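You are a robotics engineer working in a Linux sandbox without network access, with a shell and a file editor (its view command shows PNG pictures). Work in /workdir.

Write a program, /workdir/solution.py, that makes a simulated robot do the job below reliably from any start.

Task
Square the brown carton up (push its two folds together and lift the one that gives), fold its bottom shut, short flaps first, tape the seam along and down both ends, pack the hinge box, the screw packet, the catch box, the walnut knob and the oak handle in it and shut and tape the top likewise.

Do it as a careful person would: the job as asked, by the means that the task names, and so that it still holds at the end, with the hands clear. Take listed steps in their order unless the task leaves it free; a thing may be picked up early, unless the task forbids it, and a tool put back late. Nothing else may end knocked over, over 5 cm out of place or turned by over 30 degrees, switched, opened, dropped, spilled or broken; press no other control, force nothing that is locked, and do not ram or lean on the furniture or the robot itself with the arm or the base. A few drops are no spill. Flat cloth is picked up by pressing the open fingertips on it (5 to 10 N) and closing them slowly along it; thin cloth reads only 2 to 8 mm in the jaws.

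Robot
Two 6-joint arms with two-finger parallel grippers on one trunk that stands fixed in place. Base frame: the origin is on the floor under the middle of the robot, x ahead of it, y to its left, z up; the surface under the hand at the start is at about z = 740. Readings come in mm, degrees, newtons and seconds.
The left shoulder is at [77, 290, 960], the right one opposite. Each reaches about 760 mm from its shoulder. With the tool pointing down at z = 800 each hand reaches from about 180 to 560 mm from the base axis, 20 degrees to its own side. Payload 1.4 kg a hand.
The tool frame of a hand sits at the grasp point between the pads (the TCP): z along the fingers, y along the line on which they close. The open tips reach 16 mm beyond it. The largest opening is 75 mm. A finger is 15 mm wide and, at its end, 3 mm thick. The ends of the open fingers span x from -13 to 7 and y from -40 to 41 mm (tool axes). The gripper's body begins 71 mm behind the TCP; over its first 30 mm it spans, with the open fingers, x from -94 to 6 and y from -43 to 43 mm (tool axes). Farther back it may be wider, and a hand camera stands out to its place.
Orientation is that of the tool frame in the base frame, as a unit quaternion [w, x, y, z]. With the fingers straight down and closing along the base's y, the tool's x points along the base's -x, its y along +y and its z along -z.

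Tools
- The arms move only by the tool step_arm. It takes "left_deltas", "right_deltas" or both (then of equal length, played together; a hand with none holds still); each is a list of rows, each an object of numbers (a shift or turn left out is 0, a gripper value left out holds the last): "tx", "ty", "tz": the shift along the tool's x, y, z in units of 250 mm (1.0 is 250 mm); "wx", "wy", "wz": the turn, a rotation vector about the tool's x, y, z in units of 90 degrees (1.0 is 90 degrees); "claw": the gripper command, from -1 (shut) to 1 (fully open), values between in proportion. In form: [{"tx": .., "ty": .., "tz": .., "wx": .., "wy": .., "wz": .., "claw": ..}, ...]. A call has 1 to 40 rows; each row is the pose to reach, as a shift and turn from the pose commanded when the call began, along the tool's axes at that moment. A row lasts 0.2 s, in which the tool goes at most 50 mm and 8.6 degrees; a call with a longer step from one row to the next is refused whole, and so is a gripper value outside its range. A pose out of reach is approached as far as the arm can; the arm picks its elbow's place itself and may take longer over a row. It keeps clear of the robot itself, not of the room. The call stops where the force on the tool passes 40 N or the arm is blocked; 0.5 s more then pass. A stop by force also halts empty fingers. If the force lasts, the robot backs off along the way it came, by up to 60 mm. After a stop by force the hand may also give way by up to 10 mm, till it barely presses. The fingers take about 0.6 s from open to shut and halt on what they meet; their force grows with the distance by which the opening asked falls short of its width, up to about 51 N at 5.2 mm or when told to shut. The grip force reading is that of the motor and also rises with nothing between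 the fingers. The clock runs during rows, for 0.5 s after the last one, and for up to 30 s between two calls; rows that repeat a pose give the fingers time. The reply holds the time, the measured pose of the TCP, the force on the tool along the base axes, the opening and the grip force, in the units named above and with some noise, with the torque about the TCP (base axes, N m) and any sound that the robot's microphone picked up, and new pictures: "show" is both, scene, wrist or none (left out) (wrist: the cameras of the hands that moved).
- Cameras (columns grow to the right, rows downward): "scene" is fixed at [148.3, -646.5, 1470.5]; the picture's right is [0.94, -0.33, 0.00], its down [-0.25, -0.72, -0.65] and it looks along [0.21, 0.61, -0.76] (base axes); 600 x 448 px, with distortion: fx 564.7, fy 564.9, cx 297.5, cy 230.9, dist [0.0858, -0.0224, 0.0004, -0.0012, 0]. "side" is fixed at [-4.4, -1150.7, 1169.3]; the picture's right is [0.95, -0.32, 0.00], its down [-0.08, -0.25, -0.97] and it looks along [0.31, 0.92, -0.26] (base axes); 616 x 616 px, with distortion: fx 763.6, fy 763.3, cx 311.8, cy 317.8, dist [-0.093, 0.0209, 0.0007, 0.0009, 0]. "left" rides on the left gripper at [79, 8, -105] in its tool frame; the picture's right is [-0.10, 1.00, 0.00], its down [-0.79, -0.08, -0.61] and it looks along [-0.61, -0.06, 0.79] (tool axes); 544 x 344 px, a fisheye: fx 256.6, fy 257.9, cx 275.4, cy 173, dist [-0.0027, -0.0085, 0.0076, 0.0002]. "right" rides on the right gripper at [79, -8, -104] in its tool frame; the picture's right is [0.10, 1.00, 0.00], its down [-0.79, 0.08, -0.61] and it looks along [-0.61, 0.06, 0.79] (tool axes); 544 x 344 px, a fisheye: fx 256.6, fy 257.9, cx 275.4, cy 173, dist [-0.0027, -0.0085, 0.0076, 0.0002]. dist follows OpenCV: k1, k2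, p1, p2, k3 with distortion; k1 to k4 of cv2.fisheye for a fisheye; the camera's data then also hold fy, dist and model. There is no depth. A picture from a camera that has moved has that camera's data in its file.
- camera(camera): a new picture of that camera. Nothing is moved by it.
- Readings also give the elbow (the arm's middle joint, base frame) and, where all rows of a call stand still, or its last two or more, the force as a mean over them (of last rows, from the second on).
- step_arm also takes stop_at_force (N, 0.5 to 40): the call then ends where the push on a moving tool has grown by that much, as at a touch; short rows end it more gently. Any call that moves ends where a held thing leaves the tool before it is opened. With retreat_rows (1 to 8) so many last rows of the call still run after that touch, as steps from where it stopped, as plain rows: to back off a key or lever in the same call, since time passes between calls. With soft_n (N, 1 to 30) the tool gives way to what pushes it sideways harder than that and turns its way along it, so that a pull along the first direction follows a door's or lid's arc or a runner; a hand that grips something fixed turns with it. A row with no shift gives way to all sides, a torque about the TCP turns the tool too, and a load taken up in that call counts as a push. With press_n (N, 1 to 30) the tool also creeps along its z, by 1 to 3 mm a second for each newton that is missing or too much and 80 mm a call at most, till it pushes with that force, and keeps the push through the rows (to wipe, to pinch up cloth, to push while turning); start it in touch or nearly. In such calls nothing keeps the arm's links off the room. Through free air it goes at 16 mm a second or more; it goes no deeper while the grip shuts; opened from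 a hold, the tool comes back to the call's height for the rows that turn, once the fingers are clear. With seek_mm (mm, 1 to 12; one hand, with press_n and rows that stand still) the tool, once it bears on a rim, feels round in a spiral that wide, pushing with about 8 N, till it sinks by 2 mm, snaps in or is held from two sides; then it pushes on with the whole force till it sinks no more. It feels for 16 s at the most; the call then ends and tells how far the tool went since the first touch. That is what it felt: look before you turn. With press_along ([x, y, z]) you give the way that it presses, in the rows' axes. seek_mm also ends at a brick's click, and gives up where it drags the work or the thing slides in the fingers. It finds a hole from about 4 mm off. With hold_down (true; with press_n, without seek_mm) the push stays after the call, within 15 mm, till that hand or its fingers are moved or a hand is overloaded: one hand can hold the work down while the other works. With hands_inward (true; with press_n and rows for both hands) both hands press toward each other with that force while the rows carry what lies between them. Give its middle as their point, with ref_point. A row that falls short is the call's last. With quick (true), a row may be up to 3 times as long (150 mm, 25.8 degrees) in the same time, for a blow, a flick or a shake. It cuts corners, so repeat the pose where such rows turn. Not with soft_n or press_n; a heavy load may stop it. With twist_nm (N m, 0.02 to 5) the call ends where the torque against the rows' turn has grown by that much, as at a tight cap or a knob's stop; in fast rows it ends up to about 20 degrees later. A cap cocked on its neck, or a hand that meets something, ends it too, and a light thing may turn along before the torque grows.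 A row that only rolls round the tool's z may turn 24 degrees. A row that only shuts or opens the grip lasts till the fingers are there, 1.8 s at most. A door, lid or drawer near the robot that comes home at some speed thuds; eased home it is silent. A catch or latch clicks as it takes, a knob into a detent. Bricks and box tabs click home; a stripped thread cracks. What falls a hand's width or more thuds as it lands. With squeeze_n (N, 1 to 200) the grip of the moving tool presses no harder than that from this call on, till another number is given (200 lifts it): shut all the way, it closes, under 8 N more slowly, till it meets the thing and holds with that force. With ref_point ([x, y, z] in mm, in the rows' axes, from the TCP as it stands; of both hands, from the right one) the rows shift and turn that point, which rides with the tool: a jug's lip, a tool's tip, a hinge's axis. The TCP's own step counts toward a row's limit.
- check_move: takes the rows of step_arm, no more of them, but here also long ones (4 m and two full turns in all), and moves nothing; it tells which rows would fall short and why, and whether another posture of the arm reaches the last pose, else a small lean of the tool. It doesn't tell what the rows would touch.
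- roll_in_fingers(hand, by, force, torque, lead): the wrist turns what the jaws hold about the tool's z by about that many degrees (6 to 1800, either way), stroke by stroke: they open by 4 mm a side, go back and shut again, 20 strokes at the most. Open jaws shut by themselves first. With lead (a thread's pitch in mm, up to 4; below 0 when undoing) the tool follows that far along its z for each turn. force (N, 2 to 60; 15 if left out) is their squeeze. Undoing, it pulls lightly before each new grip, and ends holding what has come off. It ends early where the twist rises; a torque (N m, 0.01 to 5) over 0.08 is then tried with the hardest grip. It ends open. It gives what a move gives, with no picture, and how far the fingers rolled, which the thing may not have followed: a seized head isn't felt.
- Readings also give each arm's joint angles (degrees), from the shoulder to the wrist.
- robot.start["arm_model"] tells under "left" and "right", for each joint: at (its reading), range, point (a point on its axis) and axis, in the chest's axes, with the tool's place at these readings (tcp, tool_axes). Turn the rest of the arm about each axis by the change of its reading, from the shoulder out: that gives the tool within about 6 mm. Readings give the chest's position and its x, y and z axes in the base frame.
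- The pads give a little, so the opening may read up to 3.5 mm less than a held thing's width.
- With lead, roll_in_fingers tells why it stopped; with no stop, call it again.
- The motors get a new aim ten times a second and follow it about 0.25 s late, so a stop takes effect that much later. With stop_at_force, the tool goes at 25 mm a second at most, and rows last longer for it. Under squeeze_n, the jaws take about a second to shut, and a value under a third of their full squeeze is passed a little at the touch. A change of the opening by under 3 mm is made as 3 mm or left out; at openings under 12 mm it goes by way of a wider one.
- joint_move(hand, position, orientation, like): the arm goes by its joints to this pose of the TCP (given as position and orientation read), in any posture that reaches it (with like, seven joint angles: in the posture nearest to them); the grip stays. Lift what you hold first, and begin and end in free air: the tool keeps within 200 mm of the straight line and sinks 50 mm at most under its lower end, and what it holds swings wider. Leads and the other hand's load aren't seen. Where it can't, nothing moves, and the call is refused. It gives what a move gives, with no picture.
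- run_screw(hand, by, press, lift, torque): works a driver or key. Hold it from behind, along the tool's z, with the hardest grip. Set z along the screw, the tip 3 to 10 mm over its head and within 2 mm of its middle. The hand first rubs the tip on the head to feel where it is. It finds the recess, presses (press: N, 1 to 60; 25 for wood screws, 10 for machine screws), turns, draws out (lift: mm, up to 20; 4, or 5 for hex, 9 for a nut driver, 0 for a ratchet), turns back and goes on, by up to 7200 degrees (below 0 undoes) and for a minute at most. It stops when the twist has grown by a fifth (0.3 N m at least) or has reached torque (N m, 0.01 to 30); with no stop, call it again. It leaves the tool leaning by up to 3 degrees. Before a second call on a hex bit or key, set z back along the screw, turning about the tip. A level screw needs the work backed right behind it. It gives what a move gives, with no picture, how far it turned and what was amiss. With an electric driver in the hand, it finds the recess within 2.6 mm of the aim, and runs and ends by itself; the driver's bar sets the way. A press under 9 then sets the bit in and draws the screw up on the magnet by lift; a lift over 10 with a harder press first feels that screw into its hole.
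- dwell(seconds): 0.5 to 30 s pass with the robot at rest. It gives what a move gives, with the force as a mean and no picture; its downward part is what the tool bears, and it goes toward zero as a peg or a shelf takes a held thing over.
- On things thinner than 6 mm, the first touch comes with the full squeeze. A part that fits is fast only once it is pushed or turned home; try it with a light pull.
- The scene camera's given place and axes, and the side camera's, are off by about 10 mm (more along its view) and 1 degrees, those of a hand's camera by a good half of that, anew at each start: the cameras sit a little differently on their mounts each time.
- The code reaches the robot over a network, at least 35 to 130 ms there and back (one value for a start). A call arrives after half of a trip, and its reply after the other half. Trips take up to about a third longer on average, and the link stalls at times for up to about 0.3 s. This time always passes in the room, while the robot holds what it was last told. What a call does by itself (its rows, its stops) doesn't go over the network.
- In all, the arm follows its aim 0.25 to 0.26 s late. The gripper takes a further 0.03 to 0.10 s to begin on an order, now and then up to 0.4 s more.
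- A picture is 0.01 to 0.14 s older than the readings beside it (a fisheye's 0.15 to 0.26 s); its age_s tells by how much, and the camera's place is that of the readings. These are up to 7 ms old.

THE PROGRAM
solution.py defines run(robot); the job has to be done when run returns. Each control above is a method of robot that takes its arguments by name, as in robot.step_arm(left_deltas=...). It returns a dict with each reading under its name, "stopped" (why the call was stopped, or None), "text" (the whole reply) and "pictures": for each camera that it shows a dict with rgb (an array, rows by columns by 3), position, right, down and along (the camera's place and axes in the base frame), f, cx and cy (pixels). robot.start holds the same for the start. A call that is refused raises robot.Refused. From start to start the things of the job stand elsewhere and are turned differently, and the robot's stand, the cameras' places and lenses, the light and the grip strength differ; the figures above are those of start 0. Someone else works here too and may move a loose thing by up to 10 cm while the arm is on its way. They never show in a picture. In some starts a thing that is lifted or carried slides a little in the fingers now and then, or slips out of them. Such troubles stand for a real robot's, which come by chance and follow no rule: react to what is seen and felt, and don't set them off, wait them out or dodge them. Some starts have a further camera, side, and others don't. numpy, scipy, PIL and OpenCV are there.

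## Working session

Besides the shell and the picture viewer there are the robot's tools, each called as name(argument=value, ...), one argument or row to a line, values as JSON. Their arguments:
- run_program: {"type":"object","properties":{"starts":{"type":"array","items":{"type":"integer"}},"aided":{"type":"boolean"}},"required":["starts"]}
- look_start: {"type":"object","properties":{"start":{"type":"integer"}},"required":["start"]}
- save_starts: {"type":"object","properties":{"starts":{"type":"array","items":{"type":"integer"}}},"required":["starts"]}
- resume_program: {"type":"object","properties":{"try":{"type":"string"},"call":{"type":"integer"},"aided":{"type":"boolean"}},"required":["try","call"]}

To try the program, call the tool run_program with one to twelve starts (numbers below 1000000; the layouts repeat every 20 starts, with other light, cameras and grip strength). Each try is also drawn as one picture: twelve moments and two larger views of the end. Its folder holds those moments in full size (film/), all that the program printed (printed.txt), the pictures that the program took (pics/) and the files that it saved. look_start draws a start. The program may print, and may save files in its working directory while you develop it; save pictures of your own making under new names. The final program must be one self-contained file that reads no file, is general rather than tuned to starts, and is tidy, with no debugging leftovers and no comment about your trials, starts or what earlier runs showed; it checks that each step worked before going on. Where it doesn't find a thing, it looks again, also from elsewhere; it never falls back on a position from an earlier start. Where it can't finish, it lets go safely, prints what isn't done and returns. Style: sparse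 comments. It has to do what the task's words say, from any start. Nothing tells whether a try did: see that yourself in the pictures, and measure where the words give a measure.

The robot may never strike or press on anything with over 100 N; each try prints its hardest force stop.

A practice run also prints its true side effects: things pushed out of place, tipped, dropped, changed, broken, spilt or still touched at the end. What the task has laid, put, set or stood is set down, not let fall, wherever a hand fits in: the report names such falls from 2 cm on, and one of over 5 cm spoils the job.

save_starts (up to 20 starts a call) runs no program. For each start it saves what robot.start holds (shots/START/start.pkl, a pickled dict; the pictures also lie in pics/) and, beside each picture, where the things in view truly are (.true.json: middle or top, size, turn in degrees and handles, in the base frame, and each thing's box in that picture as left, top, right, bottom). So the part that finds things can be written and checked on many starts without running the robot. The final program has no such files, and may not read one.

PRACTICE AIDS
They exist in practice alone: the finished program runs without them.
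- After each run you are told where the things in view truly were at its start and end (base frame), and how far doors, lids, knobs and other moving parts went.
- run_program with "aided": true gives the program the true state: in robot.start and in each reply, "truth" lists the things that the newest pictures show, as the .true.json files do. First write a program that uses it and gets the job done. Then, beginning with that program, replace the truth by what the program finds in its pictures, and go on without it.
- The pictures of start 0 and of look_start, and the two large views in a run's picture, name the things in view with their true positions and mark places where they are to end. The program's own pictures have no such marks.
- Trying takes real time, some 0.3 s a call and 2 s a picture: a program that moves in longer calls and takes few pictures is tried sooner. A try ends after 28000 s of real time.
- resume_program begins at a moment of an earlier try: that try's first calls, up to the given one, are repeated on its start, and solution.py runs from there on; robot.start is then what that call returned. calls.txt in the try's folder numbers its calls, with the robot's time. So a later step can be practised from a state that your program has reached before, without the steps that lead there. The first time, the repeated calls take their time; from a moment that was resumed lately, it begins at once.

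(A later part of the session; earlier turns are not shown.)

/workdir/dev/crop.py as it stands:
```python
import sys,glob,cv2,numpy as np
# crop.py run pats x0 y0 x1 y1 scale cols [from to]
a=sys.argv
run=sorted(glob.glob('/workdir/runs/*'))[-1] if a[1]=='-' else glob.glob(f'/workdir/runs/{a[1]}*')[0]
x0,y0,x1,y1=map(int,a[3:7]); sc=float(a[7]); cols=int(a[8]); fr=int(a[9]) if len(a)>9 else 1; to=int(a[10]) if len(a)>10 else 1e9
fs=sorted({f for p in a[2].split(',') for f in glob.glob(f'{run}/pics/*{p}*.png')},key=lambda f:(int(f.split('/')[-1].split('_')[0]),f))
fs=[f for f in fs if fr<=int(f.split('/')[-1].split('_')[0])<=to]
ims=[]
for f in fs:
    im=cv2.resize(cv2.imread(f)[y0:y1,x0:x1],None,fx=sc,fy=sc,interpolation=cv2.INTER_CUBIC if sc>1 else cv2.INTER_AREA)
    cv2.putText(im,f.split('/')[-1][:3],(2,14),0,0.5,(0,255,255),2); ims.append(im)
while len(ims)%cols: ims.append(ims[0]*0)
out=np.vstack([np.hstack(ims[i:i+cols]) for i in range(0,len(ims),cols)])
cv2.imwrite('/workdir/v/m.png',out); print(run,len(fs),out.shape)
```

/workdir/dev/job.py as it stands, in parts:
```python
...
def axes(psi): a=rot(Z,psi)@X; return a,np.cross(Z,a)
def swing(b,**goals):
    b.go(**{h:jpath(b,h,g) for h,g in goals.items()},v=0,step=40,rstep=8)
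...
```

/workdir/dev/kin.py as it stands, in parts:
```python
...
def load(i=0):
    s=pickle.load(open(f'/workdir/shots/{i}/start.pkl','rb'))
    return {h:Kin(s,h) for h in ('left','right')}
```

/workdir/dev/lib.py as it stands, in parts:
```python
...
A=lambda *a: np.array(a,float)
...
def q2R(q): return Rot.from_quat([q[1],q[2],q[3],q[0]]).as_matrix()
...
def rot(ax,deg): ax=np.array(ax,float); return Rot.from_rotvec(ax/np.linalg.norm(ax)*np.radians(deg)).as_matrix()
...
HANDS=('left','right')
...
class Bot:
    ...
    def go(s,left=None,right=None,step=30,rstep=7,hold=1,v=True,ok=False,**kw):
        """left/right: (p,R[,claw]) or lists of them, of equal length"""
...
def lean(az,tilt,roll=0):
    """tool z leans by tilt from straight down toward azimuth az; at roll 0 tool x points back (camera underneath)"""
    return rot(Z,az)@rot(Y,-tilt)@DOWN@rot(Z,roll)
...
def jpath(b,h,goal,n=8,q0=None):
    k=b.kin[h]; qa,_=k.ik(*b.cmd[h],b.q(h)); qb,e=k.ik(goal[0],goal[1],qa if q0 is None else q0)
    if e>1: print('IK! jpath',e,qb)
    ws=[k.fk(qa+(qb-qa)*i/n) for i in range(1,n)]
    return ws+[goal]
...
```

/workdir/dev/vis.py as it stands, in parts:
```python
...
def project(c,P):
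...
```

```bash
cd /workdir; head -c 7000 runs/060_start1/printed.txt | cut -c1-230
```

```text
box [ 429.  -124.5  740. ] -75.0 []
pinch L [ 0.  -2.7  3.7] R [0.1 0.1 0.7]    C [433.0, -121.0, 875.0] yaw-74.0 tilt180
hang L [ 2.3 -2.4  1.9] R [2.  0.3 0.8]    C [470.0, -15.0, 831.0] yaw-46.0 tilt109 
down L [-0.1  1.1  3. ] R [ 1.7 -0.6  0.5]    C [461.0, -17.0, 798.0] yaw-46.0 tilt94 b
standing L [ 0.  -0.6 -0.6] R [ 0.9 -0.2  0.6]    C [454.0, -21.0, 790.0] yaw-45.0 tilt90 b
## call 153 standing
box [408.8 -70.5 740. ] -45.0 []
screw packet az -40.0 lean 12
l p[543.3 118.5 851.9] e[0.7 0.2 0.8] er[ 0.  -0.1  0.2] F[-1.8  1.1 -1.2] o39.4 g12.4 q[ 21  64  34  70  86 -19]
low L [-1.4  2.2 13.1] R [-1.3  0.9  0.5]    C [453.0, -22.0, 792.0] yaw-45.0 tilt91 b
screw packet {'name': 'screw packet', 'centre': [431.0, -134.0, 783.0], 'size': [56.0, 40.0, 30.0], 'yaw': 41.0, 'tilt': 15, 'foot_top_z': [764.0, 803.0]} False
## call 166 screw packet
hinge box az -51.0 lean 24
l p[601.  196.2 842.3] e[-0.8  0.6 -2.2] er[0.2 0.7 0.2] F[-0.8  0.7 -2.3] o41.8 g10.8 q[  9  64  38  60  74 -39]
low L [ 2.   0.8 15. ] R [-1.5  0.8 -0.2]    C [454.0, -21.0, 790.0] yaw-45.0 tilt90 b
hinge box {'name': 'hinge box', 'centre': [393.0, -86.0, 780.0], 'size': [80.0, 42.0, 26.0], 'yaw': 43.0, 'tilt': 10, 'foot_top_z': [760.0, 800.0]} True
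## call 177 hinge box
walnut knob az -4.573921259900861 lean 12
l p[527.2 263.5 854.1] e[ 0.5  0.8 -1. ] er[0.  0.3 0.2] F[ 0.2 -1.  -1.3] o37.1 g11.2 q[ 4 47 66 55 90  0]
low L [-1.2  1.2  7.5] R [-1.1  0.8 -0.2]    C [454.0, -21.0, 790.0] yaw-45.0 tilt90 b
walnut knob {'name': 'walnut knob', 'centre': [352.0, -45.0, 781.0], 'size': [38.0, 38.0, 34.0], 'yaw': -86.0, 'tilt': 8, 'foot_top_z': [761.0, 802.0]} False
## call 188 walnut knob
catch box az -47.0 lean 12
l p[472.8 193.7 842.3] e[ 1.5  0.6 -0.8] er[ 0.1 -0.   0.2] F[ 2.9 -2.  -0.6] o31.3 g12.7 q[ 15  38  85  47  84 -31]
low L [ 0.6 -0.3 -1. ] R [-1.5  0.8 -0.3]    C [454.0, -21.0, 790.0] yaw-45.0 tilt90 b
catch box {'name': 'catch box', 'centre': [394.0, -85.0, 792.0], 'size': [60.0, 32.0, 22.0], 'yaw': 42.0, 'tilt': 3, 'foot_top_z': [779.0, 804.0]} True
## call 199 catch box
oak handle az 51.00000000000003 lean 12
l p[435.9 282.5 844.5] e[ 0.1  1.  -1.1] er[-0.  0. -0.] F[-1.2 -0.1 -1.2] o17.7 g11.8 q[  2  28 101  44 100  52]
low L [-1.2  3.2  4.1] R [-1.6  0.6 -1.2]    C [454.0, -21.0, 790.0] yaw-45.0 tilt90 b
oak handle {'name': 'oak handle', 'centre': [373.0, -58.0, 786.0], 'size': [90.0, 18.0, 25.0], 'yaw': -138.0, 'tilt': 9, 'foot_top_z': [772.0, 800.0]} False
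## call 210 oak handle
box [408.5 -70.  740. ] -45.2 []
{'hinge box': array([ -0.3, -24.4,  17. ]), 'screw packet': array([ 61.3, -29.1,  43. ]), 'catch box': array([  4. , -21.6,  41. ]), 'walnut knob': array([-57.5, -22.5,  41. ]), 'oak handle': array([-33.5, -16.7,  46. ])}
## call 211 packed
ready [0.2 0.3 0.4] [-1.4 -1.6 -0.5]    C [454.0, -21.0, 790.0] yaw-45.0 tilt90 bbf=90 fbf=90 lbf=97? rbf=90 btf=-1 ftf=2 ltf=-2 rtf=-2 bw=93 lw=87 rw=87 
half [-0.1  1.8  3.8] [ 3.1 -2.1  3.4]    C [454.0, -21.0, 790.0] yaw-45.0 tilt90 bbf=90 fbf=90 lbf=97? rbf=90? btf=-1 ftf=1 ltf=57 rtf=62 bw=93 lw=87 rw=87 
in [ 1.8 -2.3  3.7] [-1.6  0.2  3. ]    C [454.0, -21.0, 790.0] yaw-45.0 tilt90 bbf=90 fbf=90 lbf=97? rbf=90? btf=-1 ftf=1 ltf=143 rtf=136 bw=93 lw=87 rw=87 
## call 218 in
40 [-1.4  1.3  0.4] [ 1.2 -1.3  0.3]    C [453.0, -19.0, 790.0] yaw-45.0 tilt90 bbf=90 fbf=90 lbf=97? rbf=90? btf=-1 ftf=1 ltf=134 rtf=137 bw=93 lw=87 rw=87 
32 [ 1.3  0.  -2.5] [-0.3 -0.9  1.1]    C [452.0, -19.0, 790.0] yaw-45.0 tilt90 bbf=90 fbf=90 lbf=97? rbf=90? btf=-1 ftf=1 ltf=144 rtf=145 bw=93 lw=87 rw=87 
shorts [-0.3  0.7 -1.8] [-1.  -0.4 -0.6]    C [452.0, -19.0, 790.0] yaw-45.0 tilt90 bbf=90 fbf=90 lbf=97? rbf=90? btf=-1 ftf=1 ltf=86 rtf=87 bw=93 lw=87 rw=87 
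## call 226 shorts
box [406.8 -68.2 740. ] -45.0 []
(68, 52, 1, 0) [-0.9 68.1 51. ] [ -1.7 -68.4  49.9]    C [452.0, -19.0, 790.0] yaw-45.0 tilt90 bbf=90 fbf=90 lbf=97? rbf=90? btf=1 ftf=3 ltf=86 rtf=87 bw=93 lw=87 rw=87 
(50, 48, 6, 2) [-0.9 49.1 47.6] [ -2.  -48.3  47.7]    C [452.0, -20.0, 790.0] yaw-45.0 tilt90 bbf=90 fbf=90 lbf=97? rbf=90? btf=19 ftf=20 ltf=87 rtf=87 bw=93 lw=87 rw=87 
(33, 39, 5, 6) [-1.5 34.3 38. ] [ -1.4 -32.9  38.2]    C [452.0, -20.0, 790.0] yaw-45.0 tilt90 bbf=90 fbf=90 lbf=97? rbf=90? btf=36 ftf=42 ltf=88 rtf=88 bw=93 lw=87 rw=87 
(24, 18, 2, 10) [-5.8 23.4 10.8] [ -2.5 -28.1  11.8]    C [452.0, -20.0, 790.0] yaw-45.0 tilt90 bbf=90 fbf=90 lbf=97? rbf=90? btf=65 ftf=86 ltf=90 rtf=89 bw=93 lw=87 rw=87 
(23, 6, 0, 12) [ 1.6 24.9  5.4] [ -4.6 -32.3  -6. ]    C [452.0, -20.0, 790.0] yaw-45.0 tilt90 bbf=90 fbf=90 lbf=97? rbf=90? btf=90 ftf=90 ltf=90 rtf=90 bw=93 lw=87 rw=87 
## call 242 both
free L [-2.   0.2 -0.1] R [-0.7  0.2 -1.1]    C [452.0, -20.0, 790.0] yaw-45.0 tilt90 b
## call 244 creased
box [406.2 -69.  740. ] -45.4 []
## call 250 gun
held L [-72.3   1.3  -1.2] [-2.9  4.  20.4] R [ 471.2 -222.2   36. ] [ 0.1 -0.3 -4.6]    C [452.0, -20.0, 790.0] yaw-45.0 tilt90 bb
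   C [452.0, -20.0, 790.0] yaw-45.0 tilt90 bbf=90 fbf=90 lbf=97? rbf=90? btf=90 ftf=87 ltf=90 rtf=90 bw=93 lw=87 rw=87 
## call 254 straddle
over L [-72.3   1.1  -1.2] [-2.6  3.2 20.9] R [130.6  -2.  -51.6] [-2.  -0.4 -4. ]    C [452.0, -20.0, 790.0] yaw-45.0 tilt90 bb
## call 259 over
260 go r p[ 503.3 -159.7  976.4] e[ 12.6 -13.9  -6.4] er[-6.3 -5.  -2.5] F[ 5.4 -2.7 -4.2] o21.8 g50.3 q[  6   8 126 -22  51 -13] heard: rip
press L [-72.3   1.1  -1.2] [-2.8  2.8 22.1] R [ 97.2  -4.2 -53.9] [ 5.4 -2.7 -4.2]    C [452.0, -20.0, 790.0] yaw-45.0 tilt90 bb
262 go r p[ 499.  -156.1 1021. ] e[ 12.4 -15.1  -8.5] er[-6.  -4.6 -2.8] F[ 4.  -2.4 -6.3] o21.8 g50.0 q[  7   3 121 -13  53 -14] heard: snap, rip
up L [-72.3   1.2  -1.2] [-2.   3.2 22.3] R [ 97.9  -4.1 -10.4] [ 4.  -2.4 -6.3]    C [452.0, -20.0, 790.0] yaw-45.0 tilt90 bb
264 go r p[ 417.9  -75.4 1036.8] e[16.7  3.3 28.9] er[ 0.4 -9.5  0.3] F[-0.2 -2.1  7.5] o21.8 g49.8 q[ 30 -13 133 -13  79 -21] heard: rip, rip
top L [-72.2   0.8  -1.2] [-1.4  3.1 21.3] R [36.4 -6.2  4.7] [-0.2 -2.1  7.5]    C [452.0, -20.0, 790.0] yaw-45.0 tilt90 bb
## call 266 top
268 go r p[255.8  91.3 984.2] e[  3.5 -10.1   3. ] er[-7.  -5.6 -0.6] F[ 0.1 -0.6  5.9] o21.8 g50.0 q[ 83  12 133 -42 138 -44] heard: rip, rip, rip, rip
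end L [39.7 91.4 38.5] [ 0.5 -0.2  0.3] R [-84.8   5.6   4.3] [ 0.1 -0.6  5.9]    C [452.0, -20.0, 790.0] yaw-45.0 tilt90 bb
## call 270 hold
round L [42.3  8.6  3.8] [-0.3  1.2 15.9] R [-106.5   -7.2  -25.8] [-0.6 -0.1 -3.4]    C [452.0, -20.0, 790.0] yaw-45.0 tilt90 bb
273 go r p[209.8 134.4 895.1] e[-13.2  23.3  14.3] er[10.6  5.4  6.7] F[-1.1 -1.9 -0.4] o21.8 g50.0 q[ 92  41 124 -64 152 -62] right hand out of reach, approached as far as the arm can: row 8 (row 8: the arm would meet the robot's
```

```bash
cd /workdir; ls runs/060_start1/pics | grep png | tail -22 | tr '\n' ' '; python3 dev/crop.py - side 130 130 520 460 0.9 4 255
```

```text
257_scene.png 259_scene.png 261_scene.png 265_scene.png 267_scene.png 272_side.png 274_side.png 276_side.png 278_side.png 280_side.png 284_side.png 285_scene.png 294_side.png 298_side.png 299_right.png 300_left.png 302_side.png 304_side.png 306_side.png 307_left.png 310_side.png 314_side.png /workdir/runs/060_start1 13 (1188, 1404, 3)
```

```bash
cd /workdir; python3 dev/crop.py - side 150 150 470 430 1.1 4 284
```

```text
/workdir/runs/060_start1 8 (616, 1408, 3)
```

View /workdir/v/m.png

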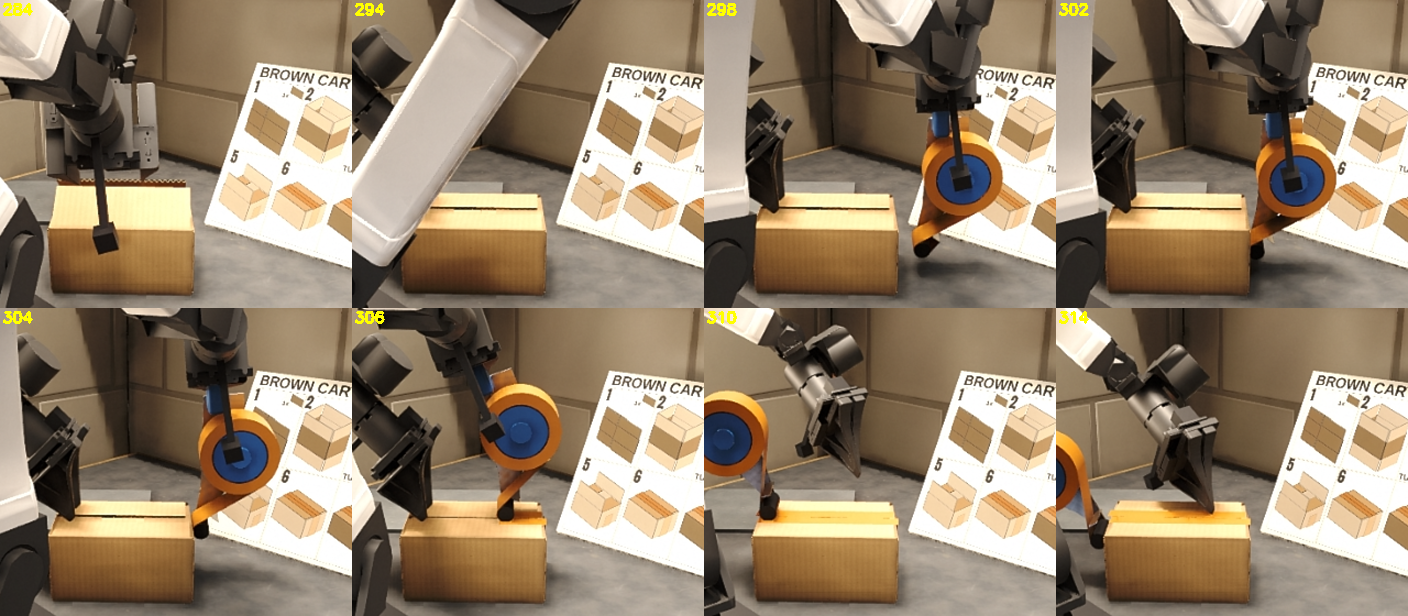

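```bash
cd /workdir; grep -o "^[0-9]* go.*heard.*" runs/05[0-5]*/printed.txt runs/04*/printed.txt | sed 's/go r.*heard/heard/' | grep -n snap; grep -o "^[0-9]* go.*heard.*" runs/051*/printed.txt| sed 's/go r.*heard/heard/'; python3 - <<'E'
import cv2,numpy as np
p='/workdir/runs/060_start1/pics/'
a=[cv2.resize(cv2.imread(p+f)[290:410,260:380],None,fx=3,fy=3,interpolation=cv2.INTER_CUBIC) for f in ('302_side.png','304_side.png','314_side.png')]
b=[cv2.resize(cv2.imread(p+f),(540,342)) for f in ('299_right.png','307_left.png')]
cv2.imwrite('/workdir/v/m.png',np.vstack([np.hstack(a),np.hstack(b)]))
E
```

```text
10:runs/054_start1/printed.txt:115 heard: snap
14:runs/046_start1/printed.txt:151 heard: snap
81 heard: rip
83 heard: rip
85 heard: rip
88 heard: rip, rip
```

View /workdir/v/m.png

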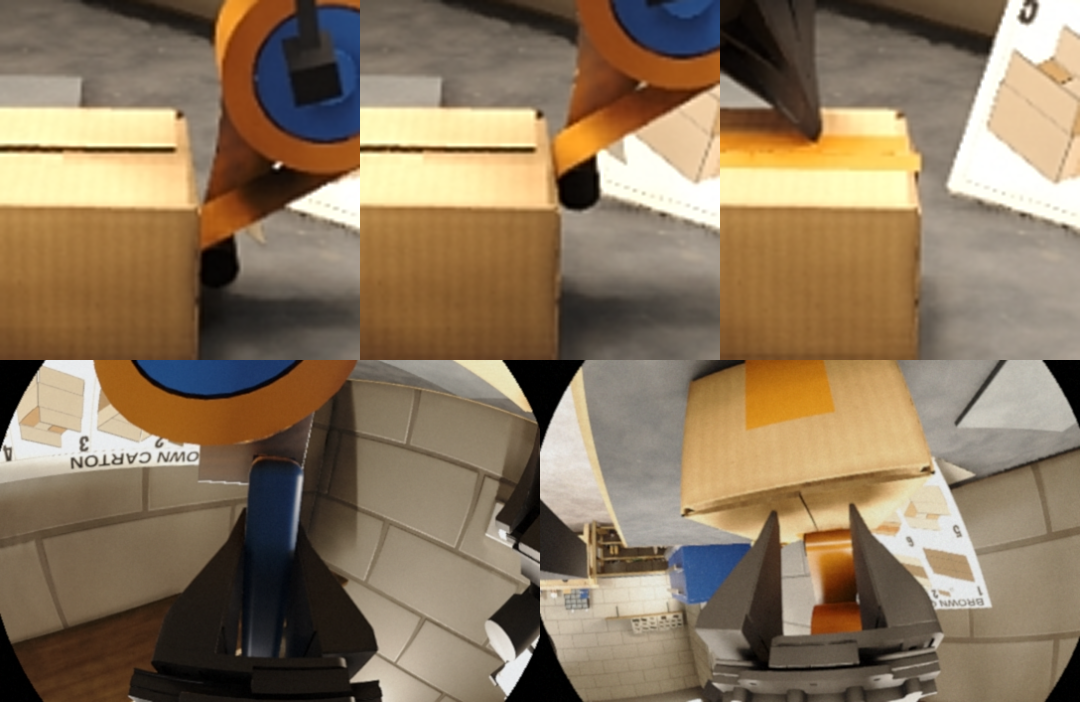

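```bash
cd /workdir; ls runs/060_start1/film; python3 - <<'E'
import cv2,numpy as np,glob
for f in sorted(glob.glob('/workdir/runs/060_start1/film/*'))[-3:]: print(f,cv2.imread(f).shape if f.endswith('g') else '')
im=cv2.imread('/workdir/runs/060_start1/film.png'); print(im.shape)
h=im.shape[0]; cv2.imwrite('/workdir/v/m.png',im[int(h*.58):])
E
```

```text
00_231s.png
01_256s.png
02_287s.png
03_305s.png
04_335s.png
05_359s.png
06_385s.png
07_394s.png
08_400s.png
09_414s.png
10_470s.png
11_501s.png
/workdir/runs/060_start1/film/09_414s.png (400, 640, 3)
/workdir/runs/060_start1/film/10_470s.png (400, 640, 3)
/workdir/runs/060_start1/film/11_501s.png (400, 640, 3)
(1000, 1280, 3)
```

View /workdir/v/m.png

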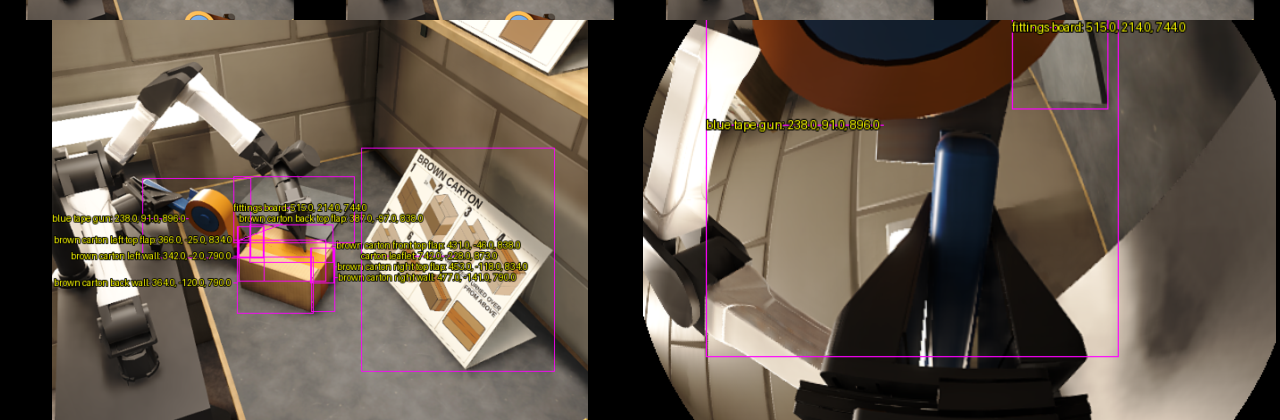

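```bash
cd /workdir; python3 - <<'E'
import cv2,numpy as np,glob
a=[cv2.imread(f) for f in sorted(glob.glob('/workdir/runs/060_start1/film/*'))[-2:]]
cv2.imwrite('/workdir/v/m.png',np.hstack([cv2.resize(i[180:360,180:420],None,fx=2.2,fy=2.2,interpolation=cv2.INTER_CUBIC) for i in a]))
E
```

```text
(no output)
```

View /workdir/v/m.png

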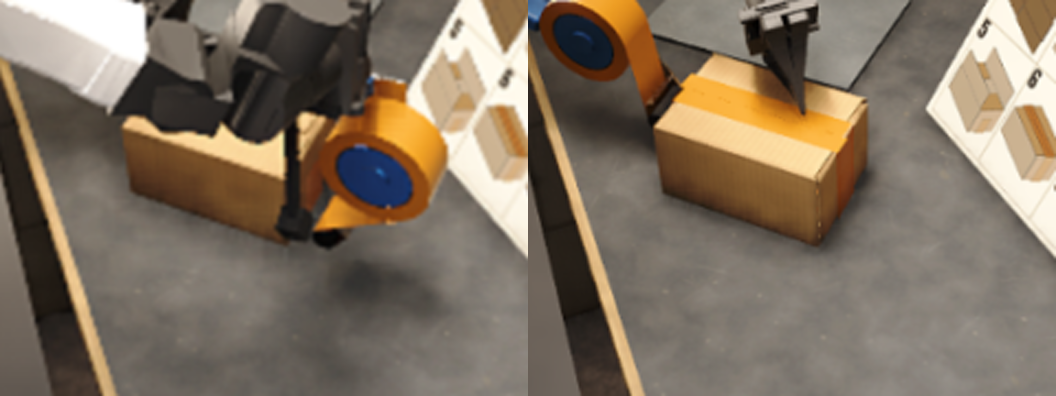

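```bash
cd /workdir; ls runs/060_start1/pics | head -12; cat runs/060_start1/pics/307_left.json; echo; python3 - <<'E'
import pickle,json
s=pickle.load(open('/workdir/runs/060_start1/state/266.pkl','rb'))
for t in s['r']['truth']: print(t)
s=pickle.load(open('/workdir/shots/1/start.pkl','rb')); print(list(s)); print(s['text'][:1500])
E
```

```text
173_side.json
173_side.png
179_side.json
179_side.png
181_side.json
181_side.png
183_side.json
183_side.png
186_side.json
186_side.png
189_scene.json
189_scene.png
{"position": [261.9, 88.3, 873.3], "right": [0.7535, 0.6545, 0.063], "down": [0.0641, -0.1684, 0.9836], "along": [0.6543, -0.7371, -0.1688], "f": 256.6, "cx": 275.4, "cy": 173.0, "fy": 257.9, "dist": [-0.0027, -0.0085, 0.0076, 0.0002], "model": "fisheye", "age_s": 0.244}
{'name': 'brown carton', 'centre': [452.0, -20.0, 790.0], 'size': [190.0, 96.0, 4.0], 'yaw': -45.0, 'tilt': 90, 'foot_top_z': [742.0, 838.0]}
{'name': 'brown carton left top flap', 'centre': [363.0, -23.0, 834.0], 'handles': [[381.0, -40.0, 834.0]], 'moves': 'turns', 'axis': [0.68, 0.73, 0.0], 'pivot': [338.0, 0.0, 834.0], 'now': 90.4, 'shut_open': [90.0, 0.0]}
{'name': 'brown carton left wall', 'centre': [338.0, 0.0, 790.0], 'moves': 'turns', 'axis': [0.0, 0.0, -1.0], 'pivot': [295.0, -49.0, 790.0], 'now': 87.4, 'shut_open': [90.0, 0.0]}
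{'name': 'brown carton front top flap', 'centre': [428.0, -43.0, 838.0], 'handles': [[411.0, -61.0, 838.0]], 'moves': 'turns', 'axis': [0.7, -0.71, 0.0], 'pivot': [452.0, -20.0, 838.0], 'now': 89.7, 'shut_open': [90.0, 0.0]}
{'name': 'blue tape gun', 'centre': [438.0, -98.0, 1002.0], 'size': [307.0, 125.0, 58.0], 'yaw': -33.0, 'tilt': 94, 'foot_top_z': [835.0, 1169.0], 'handles': [[399.0, -69.0, 1084.0]]}
{'name': 'brown carton back top flap', 'centre': [384.0, -95.0, 838.0], 'handles': [[402.0, -77.0, 838.0]], 'moves': 'turns', 'axis': [-0.7, 0.71, 0.0], 'pivot': [361.0, -118.0, 838.0], 'now': 90.4, 'shut_open': [90.0, 0.0]}
{'name': 'brown carton back wall', 'centre': [361.0, -118.0, 790.0], 'moves': 'turns', 'axis': [0.0, 0.0, -1.0], 'pivot': [429.0, -184.0, 790.0], 'now': 92.6, 'shut_open': [90.0, 0.0]}
{'name': 'brown carton right top flap', 'centre': [450.0, -115.0, 834.0], 'handles': [[432.0, -99.0, 834.0]], 'moves': 'turns', 'axis': [-0.68, -0.73, 0.0], 'pivot': [474.0, -138.0, 834.0], 'now': 90.1, 'shut_open': [90.0, 0.0]}
{'name': 'brown carton back bottom flap', 'centre': [384.0, -95.0, 742.0], 'handles': [[423.0, -99.0, 742.0]], 'moves': 'turns', 'axis': [0.7, -0.71, 0.0], 'pivot': [361.0, -118.0, 742.0], 'now': 90.0, 'shut_open': [90.0, 0.0]}
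{'name': 'brown carton right wall', 'centre': [474.0, -138.0, 790.0], 'moves': 'turns', 'axis': [0.0, 0.0, -1.0], 'pivot': [517.0, -89.0, 790.0], 'now': 87.4, 'shut_open': [90.0, 0.0]}
{'name': 'fittings board', 'centre': [515.0, 214.0, 744.0], 'size': [210.0, 300.0, 8.0], 'yaw': -135.0, 'tilt': 0, 'foot_top_z': [740.0, 748.0]}
{'name': 'carton leaflet', 'centre': [742.0, -228.0, 873.0], 'size': [420.0, 193.0, 265.0], 'yaw': -83.0, 'tilt': 0, 'foot_top_z': [740.0, 1005.0]}
['stopped', 'text', 'clock', 'left_position', 'left_orientation', 'left_wrist_force', 'left_moment', 'left_opening', 'left_finger_force', 'left_joint angles', 'left_elbow', 'right_position', 'right_orientation', 'right_wrist_force', 'right_moment', 'right_opening', 'right_finger_force', 'right_joint angles', 'right_elbow', 'chest position', 'chest axes', 'pictures', 'arm_model']
clock: 0.0
left_position: [299.0, 149.8, 975.9]
left_orientation: [0.001, 0.001, 1.0, 0.001]
left_wrist_force: [-0.4, 0.0, 0.3]
left_moment: [0.03, 0.03, -0.02]
left_opening: 75.1
left_finger_force: 0.0
left_joint angles: [28.1, 10.5, 0.0, 94.0, 75.4, 90.2, 27.9]
left_elbow: [120.0, 267.9, 1219.9]
right_position: [359.8, -160.7, 953.1]
right_orientation: [-0.002, -0.001, 1.0, 0.001]
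right_wrist_force: [0.2, 0.7, -0.5]
right_moment: [0.01, 0.02, 0.0]
right_opening: 75.1
right_finger_force: 0.0
right_joint angles: [22.0, 22.1, 0.0, 84.2, 73.8, 89.8, 21.9]
right_elbow: [171.0, -255.0, 1204.9]
chest position: [0.1, 0.0, 960.0]
chest axes: [[1.0, -0.0001, 0.0], [0.0001, 1.0, 0.0], [0.0, 0.0, 1.0]]
```

save_starts(
  starts=[20,21,22,23,24,25,26,27,28,29,30,31,32,33,34,35,36,37,38,39],
)

```text
shots/20: start.pkl, pics/000_scene.true.json, pics/000_right.true.json, pics/000_left.true.json, pics/000_side.true.json
shots/21: start.pkl, pics/000_scene.true.json, pics/000_right.true.json, pics/000_left.true.json, pics/000_side.true.json
shots/22: start.pkl, pics/000_scene.true.json, pics/000_right.true.json, pics/000_left.true.json, pics/000_side.true.json
shots/23: start.pkl, pics/000_scene.true.json, pics/000_right.true.json, pics/000_left.true.json, pics/000_side.true.json
shots/24: start.pkl, pics/000_scene.true.json, pics/000_right.true.json, pics/000_left.true.json, pics/000_side.true.json
shots/25: start.pkl, pics/000_scene.true.json, pics/000_right.true.json, pics/000_left.true.json, pics/000_side.true.json
shots/26: start.pkl, pics/000_scene.true.json, pics/000_right.true.json, pics/000_left.true.json, pics/000_side.true.json
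shots/27: start.pkl, pics/000_scene.true.json, pics/000_right.true.json, pics/000_left.true.json, pics/000_side.true.json
shots/28: start.pkl, pics/000_scene.true.json, pics/000_right.true.json, pics/000_left.true.json, pics/000_side.true.json
shots/29: start.pkl, pics/000_scene.true.json, pics/000_right.true.json, pics/000_left.true.json, pics/000_side.true.json
shots/30: start.pkl, pics/000_scene.true.json, pics/000_right.true.json, pics/000_left.true.json, pics/000_side.true.json
shots/31: start.pkl, pics/000_scene.true.json, pics/000_right.true.json, pics/000_left.true.json, pics/000_side.true.json
shots/32: start.pkl, pics/000_scene.true.json, pics/000_right.true.json, pics/000_left.true.json, pics/000_side.true.json
shots/33: start.pkl, pics/000_scene.true.json, pics/000_right.true.json, pics/000_left.true.json, pics/000_side.true.json
shots/34: start.pkl, pics/000_scene.true.json, pics/000_right.true.json, pics/000_left.true.json, pics/000_side.true.json
shots/35: start.pkl, pics/000_scene.true.json, pics/000_right.true.json, pics/000_left.true.json, pics/000_side.true.json
shots/36: start.pkl, pics/000_scene.true.json, pics/000_right.true.json, pics/000_left.true.json, pics/000_side.true.json
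shots/37: start.pkl, pics/000_scene.true.json, pics/000_right.true.json, pics/000_left.true.json, pics/000_side.true.json
shots/38: start.pkl, pics/000_scene.true.json, pics/000_right.true.json, pics/000_left.true.json, pics/000_side.true.json
shots/39: start.pkl, pics/000_scene.true.json, pics/000_right.true.json, pics/000_left.true.json, pics/000_side.true.json
```

```bash
cd /workdir; python3 - <<'E'
import cv2,numpy as np,pickle
ims=[]
for i in list(range(20))+[20,21,22,23,24]:
    s=pickle.load(open(f'shots/{i}/start.pkl','rb')); im=cv2.resize(s['pictures']['scene']['rgb'][...,::-1],(300,224),interpolation=cv2.INTER_AREA); cv2.putText(im,str(i)+('s' if 'side' in s['pictures'] else ''),(3,18),0,.6,(0,255,255),2); ims.append(im)
cv2.imwrite('v/m.png',np.vstack([np.hstack(ims[i:i+5]) for i in range(0,25,5)]))
E
```

```text
(no output)
```

View /workdir/v/m.png

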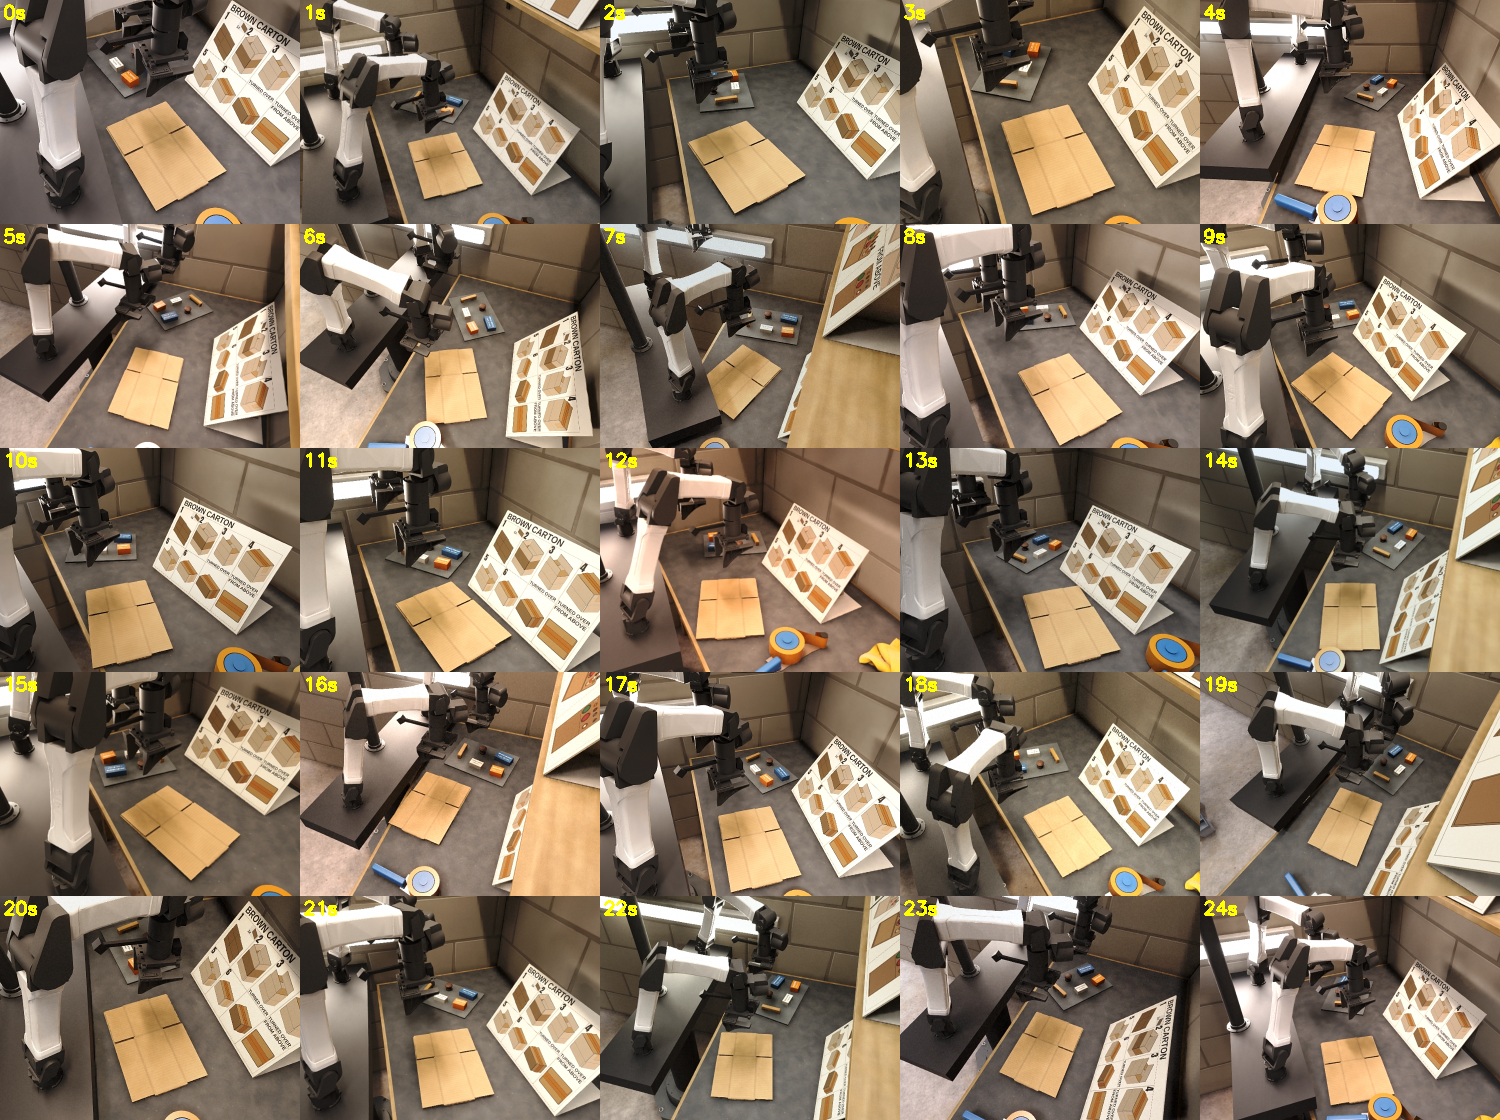

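```bash
cd /workdir; python3 - <<'E'
import json,pickle,numpy as np,cv2
for c in ('left','right'):
    for t in json.load(open(f'shots/21/pics/000_{c}.true.json'))['things']: print(c,t['name'],t.get('centre'),t.get('size'),t.get('box'))
for i in (1,21,2,22):
    s=pickle.load(open(f'shots/{i}/start.pkl','rb')); print(i,s['left_position'],s['right_position'],s['chest position'],json.load(open(f'shots/{i}/pics/000_scene.true.json'))['things'][0],{k:v['rgb'].shape for k,v in s['pictures'].items()},s['pictures']['left']['f'])
ims=[]
for i in (21,22,23):
    s=pickle.load(open(f'shots/{i}/start.pkl','rb')); ims.append(np.hstack([cv2.resize(s['pictures'][c]['rgb'][...,::-1],(408,258)) for c in ('left','right')]))
cv2.imwrite('v/m.png',np.vstack(ims))
E
```

```text
left brown carton [423.0, -116.0, 742.0] [190.0, 96.0, 4.0] [116, 118, 199, 154]
left hinge box [612.0, 183.0, 761.0] [80.0, 42.0, 26.0] [303, 195, 341, 235]
left brown carton inside None [178.0, 118.0] None
left screw packet [549.0, 113.0, 763.0] [56.0, 40.0, 30.0] [269, 178, 306, 217]
left catch box [477.0, 187.0, 759.0] [60.0, 32.0, 22.0] [306, 137, 346, 179]
left walnut knob [535.0, 262.0, 765.0] [38.0, 38.0, 34.0] [363, 169, 382, 187]
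left oak handle [441.0, 288.0, 760.0] [90.0, 18.0, 25.0] [363, 110, 411, 153]
left brown carton left bottom flap [347.0, -82.0, 748.0] None [102, 82, 187, 138]
left brown carton front bottom flap [342.0, -112.0, 742.0] None [79, 79, 188, 137]
left brown carton back bottom flap [335.0, -241.0, 750.0] None [37, 98, 120, 152]
left brown carton left wall [424.0, -86.0, 748.0] None [118, 122, 198, 178]
left brown carton right bottom flap [338.0, -272.0, 744.0] None None
left brown carton back wall [417.0, -245.0, 750.0] None [52, 133, 140, 189]
left brown carton right wall [415.0, -276.0, 744.0] None None
left fittings board [515.0, 214.0, 744.0] [210.0, 300.0, 8.0] [245, 62, 433, 235]
left brown carton left top flap [502.0, -89.0, 748.0] None [139, 172, 211, 205]
right brown carton [423.0, -116.0, 742.0] [190.0, 96.0, 4.0] None
right hinge box [612.0, 183.0, 761.0] [80.0, 42.0, 26.0] [405, 200, 415, 213]
right brown carton inside None [178.0, 118.0] None
right screw packet [549.0, 113.0, 763.0] [56.0, 40.0, 30.0] [385, 179, 400, 197]
right catch box [477.0, 187.0, 759.0] [60.0, 32.0, 22.0] [409, 156, 441, 186]
right walnut knob [535.0, 262.0, 765.0] [38.0, 38.0, 34.0] [430, 186, 448, 206]
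right oak handle [441.0, 288.0, 760.0] [90.0, 18.0, 25.0] [456, 146, 475, 181]
right brown carton left bottom flap [347.0, -82.0, 748.0] None [269, 55, 361, 110]
right brown carton front bottom flap [342.0, -112.0, 742.0] None [233, 45, 360, 95]
right brown carton back bottom flap [335.0, -241.0, 750.0] None [140, 30, 273, 101]
right brown carton left wall [424.0, -86.0, 748.0] None [259, 96, 348, 154]
right brown carton right bottom flap [338.0, -272.0, 744.0] None None
right brown carton back wall [417.0, -245.0, 750.0] None [143, 73, 268, 149]
right brown carton right wall [415.0, -276.0, 744.0] None None
right fittings board [515.0, 214.0, 744.0] [210.0, 300.0, 8.0] [372, 103, 480, 218]
right brown carton left top flap [502.0, -89.0, 748.0] None [256, 144, 329, 181]
1 [299.0, 149.8, 975.9] [359.8, -160.7, 953.1] [0.1, 0.0, 960.0] {'name': 'brown carton', 'centre': [423.0, -116.0, 742.0], 'size': [190.0, 96.0, 4.0], 'yaw': -93.0, 'tilt': 0, 'foot_top_z': [740.0, 743.0]} {'scene': (448, 600, 3), 'right': (344, 544, 3), 'left': (344, 544, 3), 'side': (616, 616, 3)} 256.6
21 [311.5, 119.4, 979.5] [299.0, -147.4, 1011.5] [-0.1, -0.1, 960.1] {'name': 'brown carton', 'centre': [423.0, -116.0, 742.0], 'size': [190.0, 96.0, 4.0], 'yaw': -93.0, 'tilt': 0, 'foot_top_z': [740.0, 743.0]} {'scene': (448, 600, 3), 'right': (344, 544, 3), 'left': (344, 544, 3), 'side': (616, 616, 3)} 256.6
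2 [293.2, 161.0, 984.3] [318.2, -103.7, 953.2] [-0.2, -0.0, 960.1] {'name': 'brown carton', 'centre': [403.0, -121.0, 742.0], 'size': [190.0, 96.0, 4.0], 'yaw': -77.0, 'tilt': 0, 'foot_top_z': [740.0, 743.0]} {'scene': (448, 600, 3), 'right': (344, 544, 3), 'left': (344, 544, 3), 'side': (616, 616, 3)} 256.6
22 [355.6, 173.0, 952.8] [360.7, -159.5, 953.1] [0.1, -0.0, 960.1] {'name': 'brown carton', 'centre': [403.0, -121.0, 742.0], 'size': [190.0, 96.0, 4.0], 'yaw': -77.0, 'tilt': 0, 'foot_top_z': [740.0, 743.0]} {'scene': (448, 600, 3), 'right': (344, 544, 3), 'left': (344, 544, 3), 'side': (616, 616, 3)} 256.6
```

View /workdir/v/m.png

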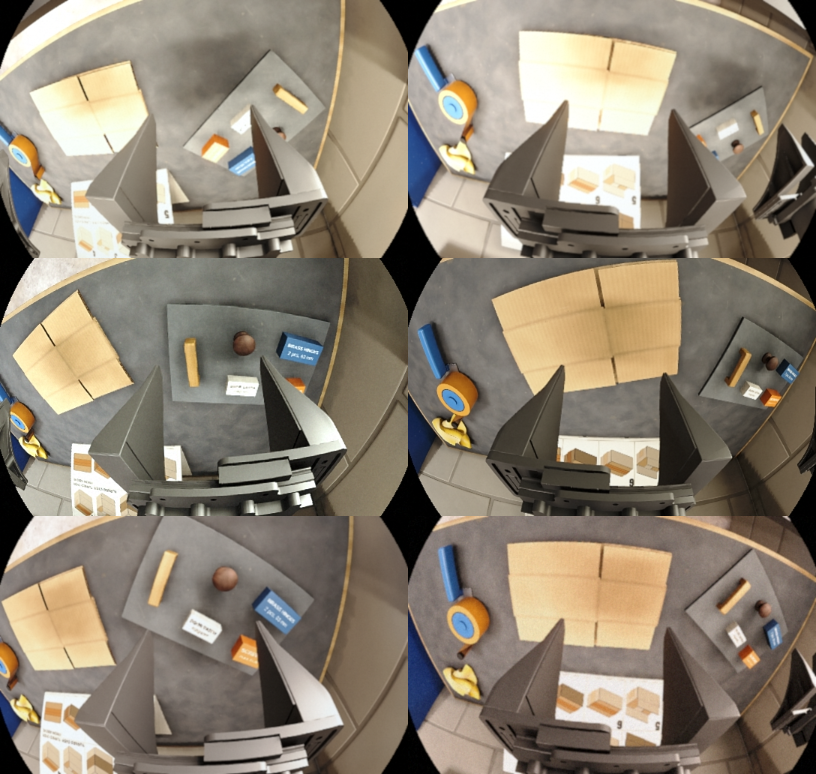

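```bash
cd /workdir; cat > /tmp/t2.py <<'E'
import sys; sys.path.insert(0,'/workdir/dev')
from lib import *; from vis import *
from scipy.optimize import least_squares
def moved(c,x):
    R=Rot.from_rotvec(np.radians(x[3:])).as_matrix(); d=dict(c); d['position']=np.array(c['position'])+x[:3]
    for k in ('right','down','along'): d[k]=R@c[k]
    return d
S=np.array([[i,j,k] for i in(-.5,.5) for j in (-.5,.5) for k in (-.5,.5)])
out={}
for i in range(40):
    s=pickle.load(open(f'shots/{i}/start.pkl','rb'))
    for cam in ('left','right','scene'):
        c=s['pictures'][cam]; H,W=c['rgb'].shape[:2]; obs=[]
        T=json.load(open(f'shots/{i}/pics/000_{cam}.true.json'))['things']; cy=T[0]['yaw']
        for t in T:
            n=t['name']
            if n=='brown carton left wall': t['size']=[130,96,3.5]; t['yaw']=cy
            if n=='brown carton back wall': t['size']=[189,96,3.5]; t['yaw']=cy
            if t.get('box') and t.get('size') and n in('hinge box','screw packet','catch box','fittings board','brown carton','brown carton back wall'):
                obs.append((np.array(t['centre'])+(S*t['size'])@rot(Z,t['yaw']).T,np.array(t['box'],float)))
        def res(x):
            d=moved(c,x); r=[]
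            for P,b in obs:
                uv=project(d,P); e=np.r_[uv.min(0),uv.max(0)]-b
                r+=list(np.clip(e,-60,60)*((b>1)&(b<A(W,H,W,H)-2)))
            return np.r_[r,x[:3]/40]
        o=least_squares(res,np.zeros(6),loss='soft_l1',f_scale=.7); 
        out.setdefault(cam,[]).append(np.r_[o.x,np.median(abs(o.fun))])
        if cam=='left' and i%20<5: print(i,cam,o.x,np.median(abs(o.fun)).round(2),len(obs))
for k,v in out.items(): v=np.array(v); print(k,'mean',v.mean(0),'sd',v.std(0))
pickle.dump(out,open('/tmp/camerr.pkl','wb'))
E
python3 /tmp/t2.py
```

```text
0 left [10.1 15.2 -2.5 -1.9  2.   1.3] 1.53 6
1 left [-6.4 -2.7  3.7  1.8 -1.3 -3.1] 0.34 5
2 left [ 9.  -4.1  0.9 -0.7  1.1 -0.3] 0.22 4
3 left [-9.6 10.3  0.5 -0.9  1.2 -0.5] 0.68 6
4 left [ 15.5 -53.6  25.5   3.3   4.2   5.1] 1.34 4
20 left [15.2 23.5  0.1 -4.1  4.2  1.1] 0.92 6
21 left [ 0.6  4.1  6.1  1.5 -0.6 -2.6] 0.43 6
22 left [-3.3 13.7 -5.3 -2.9 -1.9 -1.5] 0.66 6
23 left [-3.9 11.6 -9.3  0.4  1.1 -0.5] 0.86 6
24 left [ 24.8 -25.6  17.5   1.2   3.9   5.5] 0.64 4
left mean [-0.2  3.9  1.9 -0.9  0.5 -0.   0.8] sd [18.8 19.5 19.7  3.6  4.   2.5  0.4]
right mean [ 3.9 -7.  -9.1  0.7 -0.6  0.3  0.7] sd [23.4 18.5 22.1  2.9  4.5  5.   0.4]
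scene mean [-5.3 -0.6 -1.3  0.2 -0.2 -0.1  0.5] sd [15.8 15.3 52.4  2.   1.8  0.9  0.4]
```

```bash
cd /workdir; cat > solution.py <<'E'
import sys; sys.path.insert(0,'/workdir/dev')
from job import *
from vis import project
PARK={'left':(A(330,400,980),lean(20,25),75),'right':(A(300,-470,980),lean(-35,25),75)}
@guard
def run(robot):
    b=Bot(robot); c=b.T['brown carton']; u,v=axes(c['yaw']); C=A(*c['centre'])+64*u
    P=np.array([C+i*160*u+j*113*v for i,j in ((-1,-1),(-1,1),(1,1),(1,-1),(0,1),(0,-1),(1,0),(-1,0))])
    rng=np.random.default_rng(0); data=[]
    swing(b,**PARK); data.append(('scene',b.cam('scene'),dict(b.r)))
    for h in HANDS:
        k=b.kin[h]; cam=dict(robot.start['pictures'][h]); p0=A(*robot.start[h+'_position']); R0=q2R(robot.start[h+'_orientation'])
        loc={n:R0.T@cam[n] for n in ('right','down','along')}; lp=R0.T@(cam['position']-p0)
        def free(q):
            p,R=k.fk(q); pts=p+A([0,0,16],[79,0,-105],[-94,0,-71],[-44,0,-166])@R.T
            return pts[:,2].min()>815 and ((pts-C)@v).max()<130 and pts[:,0].min()>185 and pts[:,0].max()<C[0]+130 and (pts[:,1].min()>-250 if h=='left' else pts[:,1].max()<200) and pts[:,1].max()<400
        Q=[]
        while len(Q)<26:
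            q=rng.uniform([-15,-30,40,-40,25,-112],[75,60,150,82,155,112])
            if not free(q): continue
            p,R=k.fk(q); cam.update({n:R@w for n,w in loc.items()},position=p+R@lp); uv=project(cam,P)
            ok=(uv[:,0]>15)&(uv[:,0]<530)&(uv[:,1]>5)&(uv[:,1]<335)&~((uv[:,1]>170)&(abs(uv[:,0]-272)<150))
            if ok.sum()>=7 and np.linalg.norm(p+R@lp-C)<430: Q.append(q)
        cur=b.q(h)
        while Q:
            Q.sort(key=lambda q:np.abs(q-cur).sum()); q=Q.pop(0)
            if not all(free(cur+(q-cur)*f) for f in (.25,.5,.75)) and len(Q)<25: continue
            try: b.go(**{h:jpath(b,h,k.fk(q))},v=0,step=40,rstep=8,hold=3)
            except Abort: continue
            data.append((h,b.cam(h),dict(b.r))); cur=q
        swing(b,**{h:PARK[h]})
    pickle.dump((data,b.T),open('cal.pkl','wb')); print(len(data))
E
time python3 dev/dry.py 2 | tail -3
```

```text
100 go r [ 266. -225.  932.] q[ 51   8 121  72 118 -59] 
102 go r [ 300. -470.  980.] q[-35  -9 113  50  90   0] 
50
real	0m5.109s
user	0m4.946s
sys	0m0.308s
```

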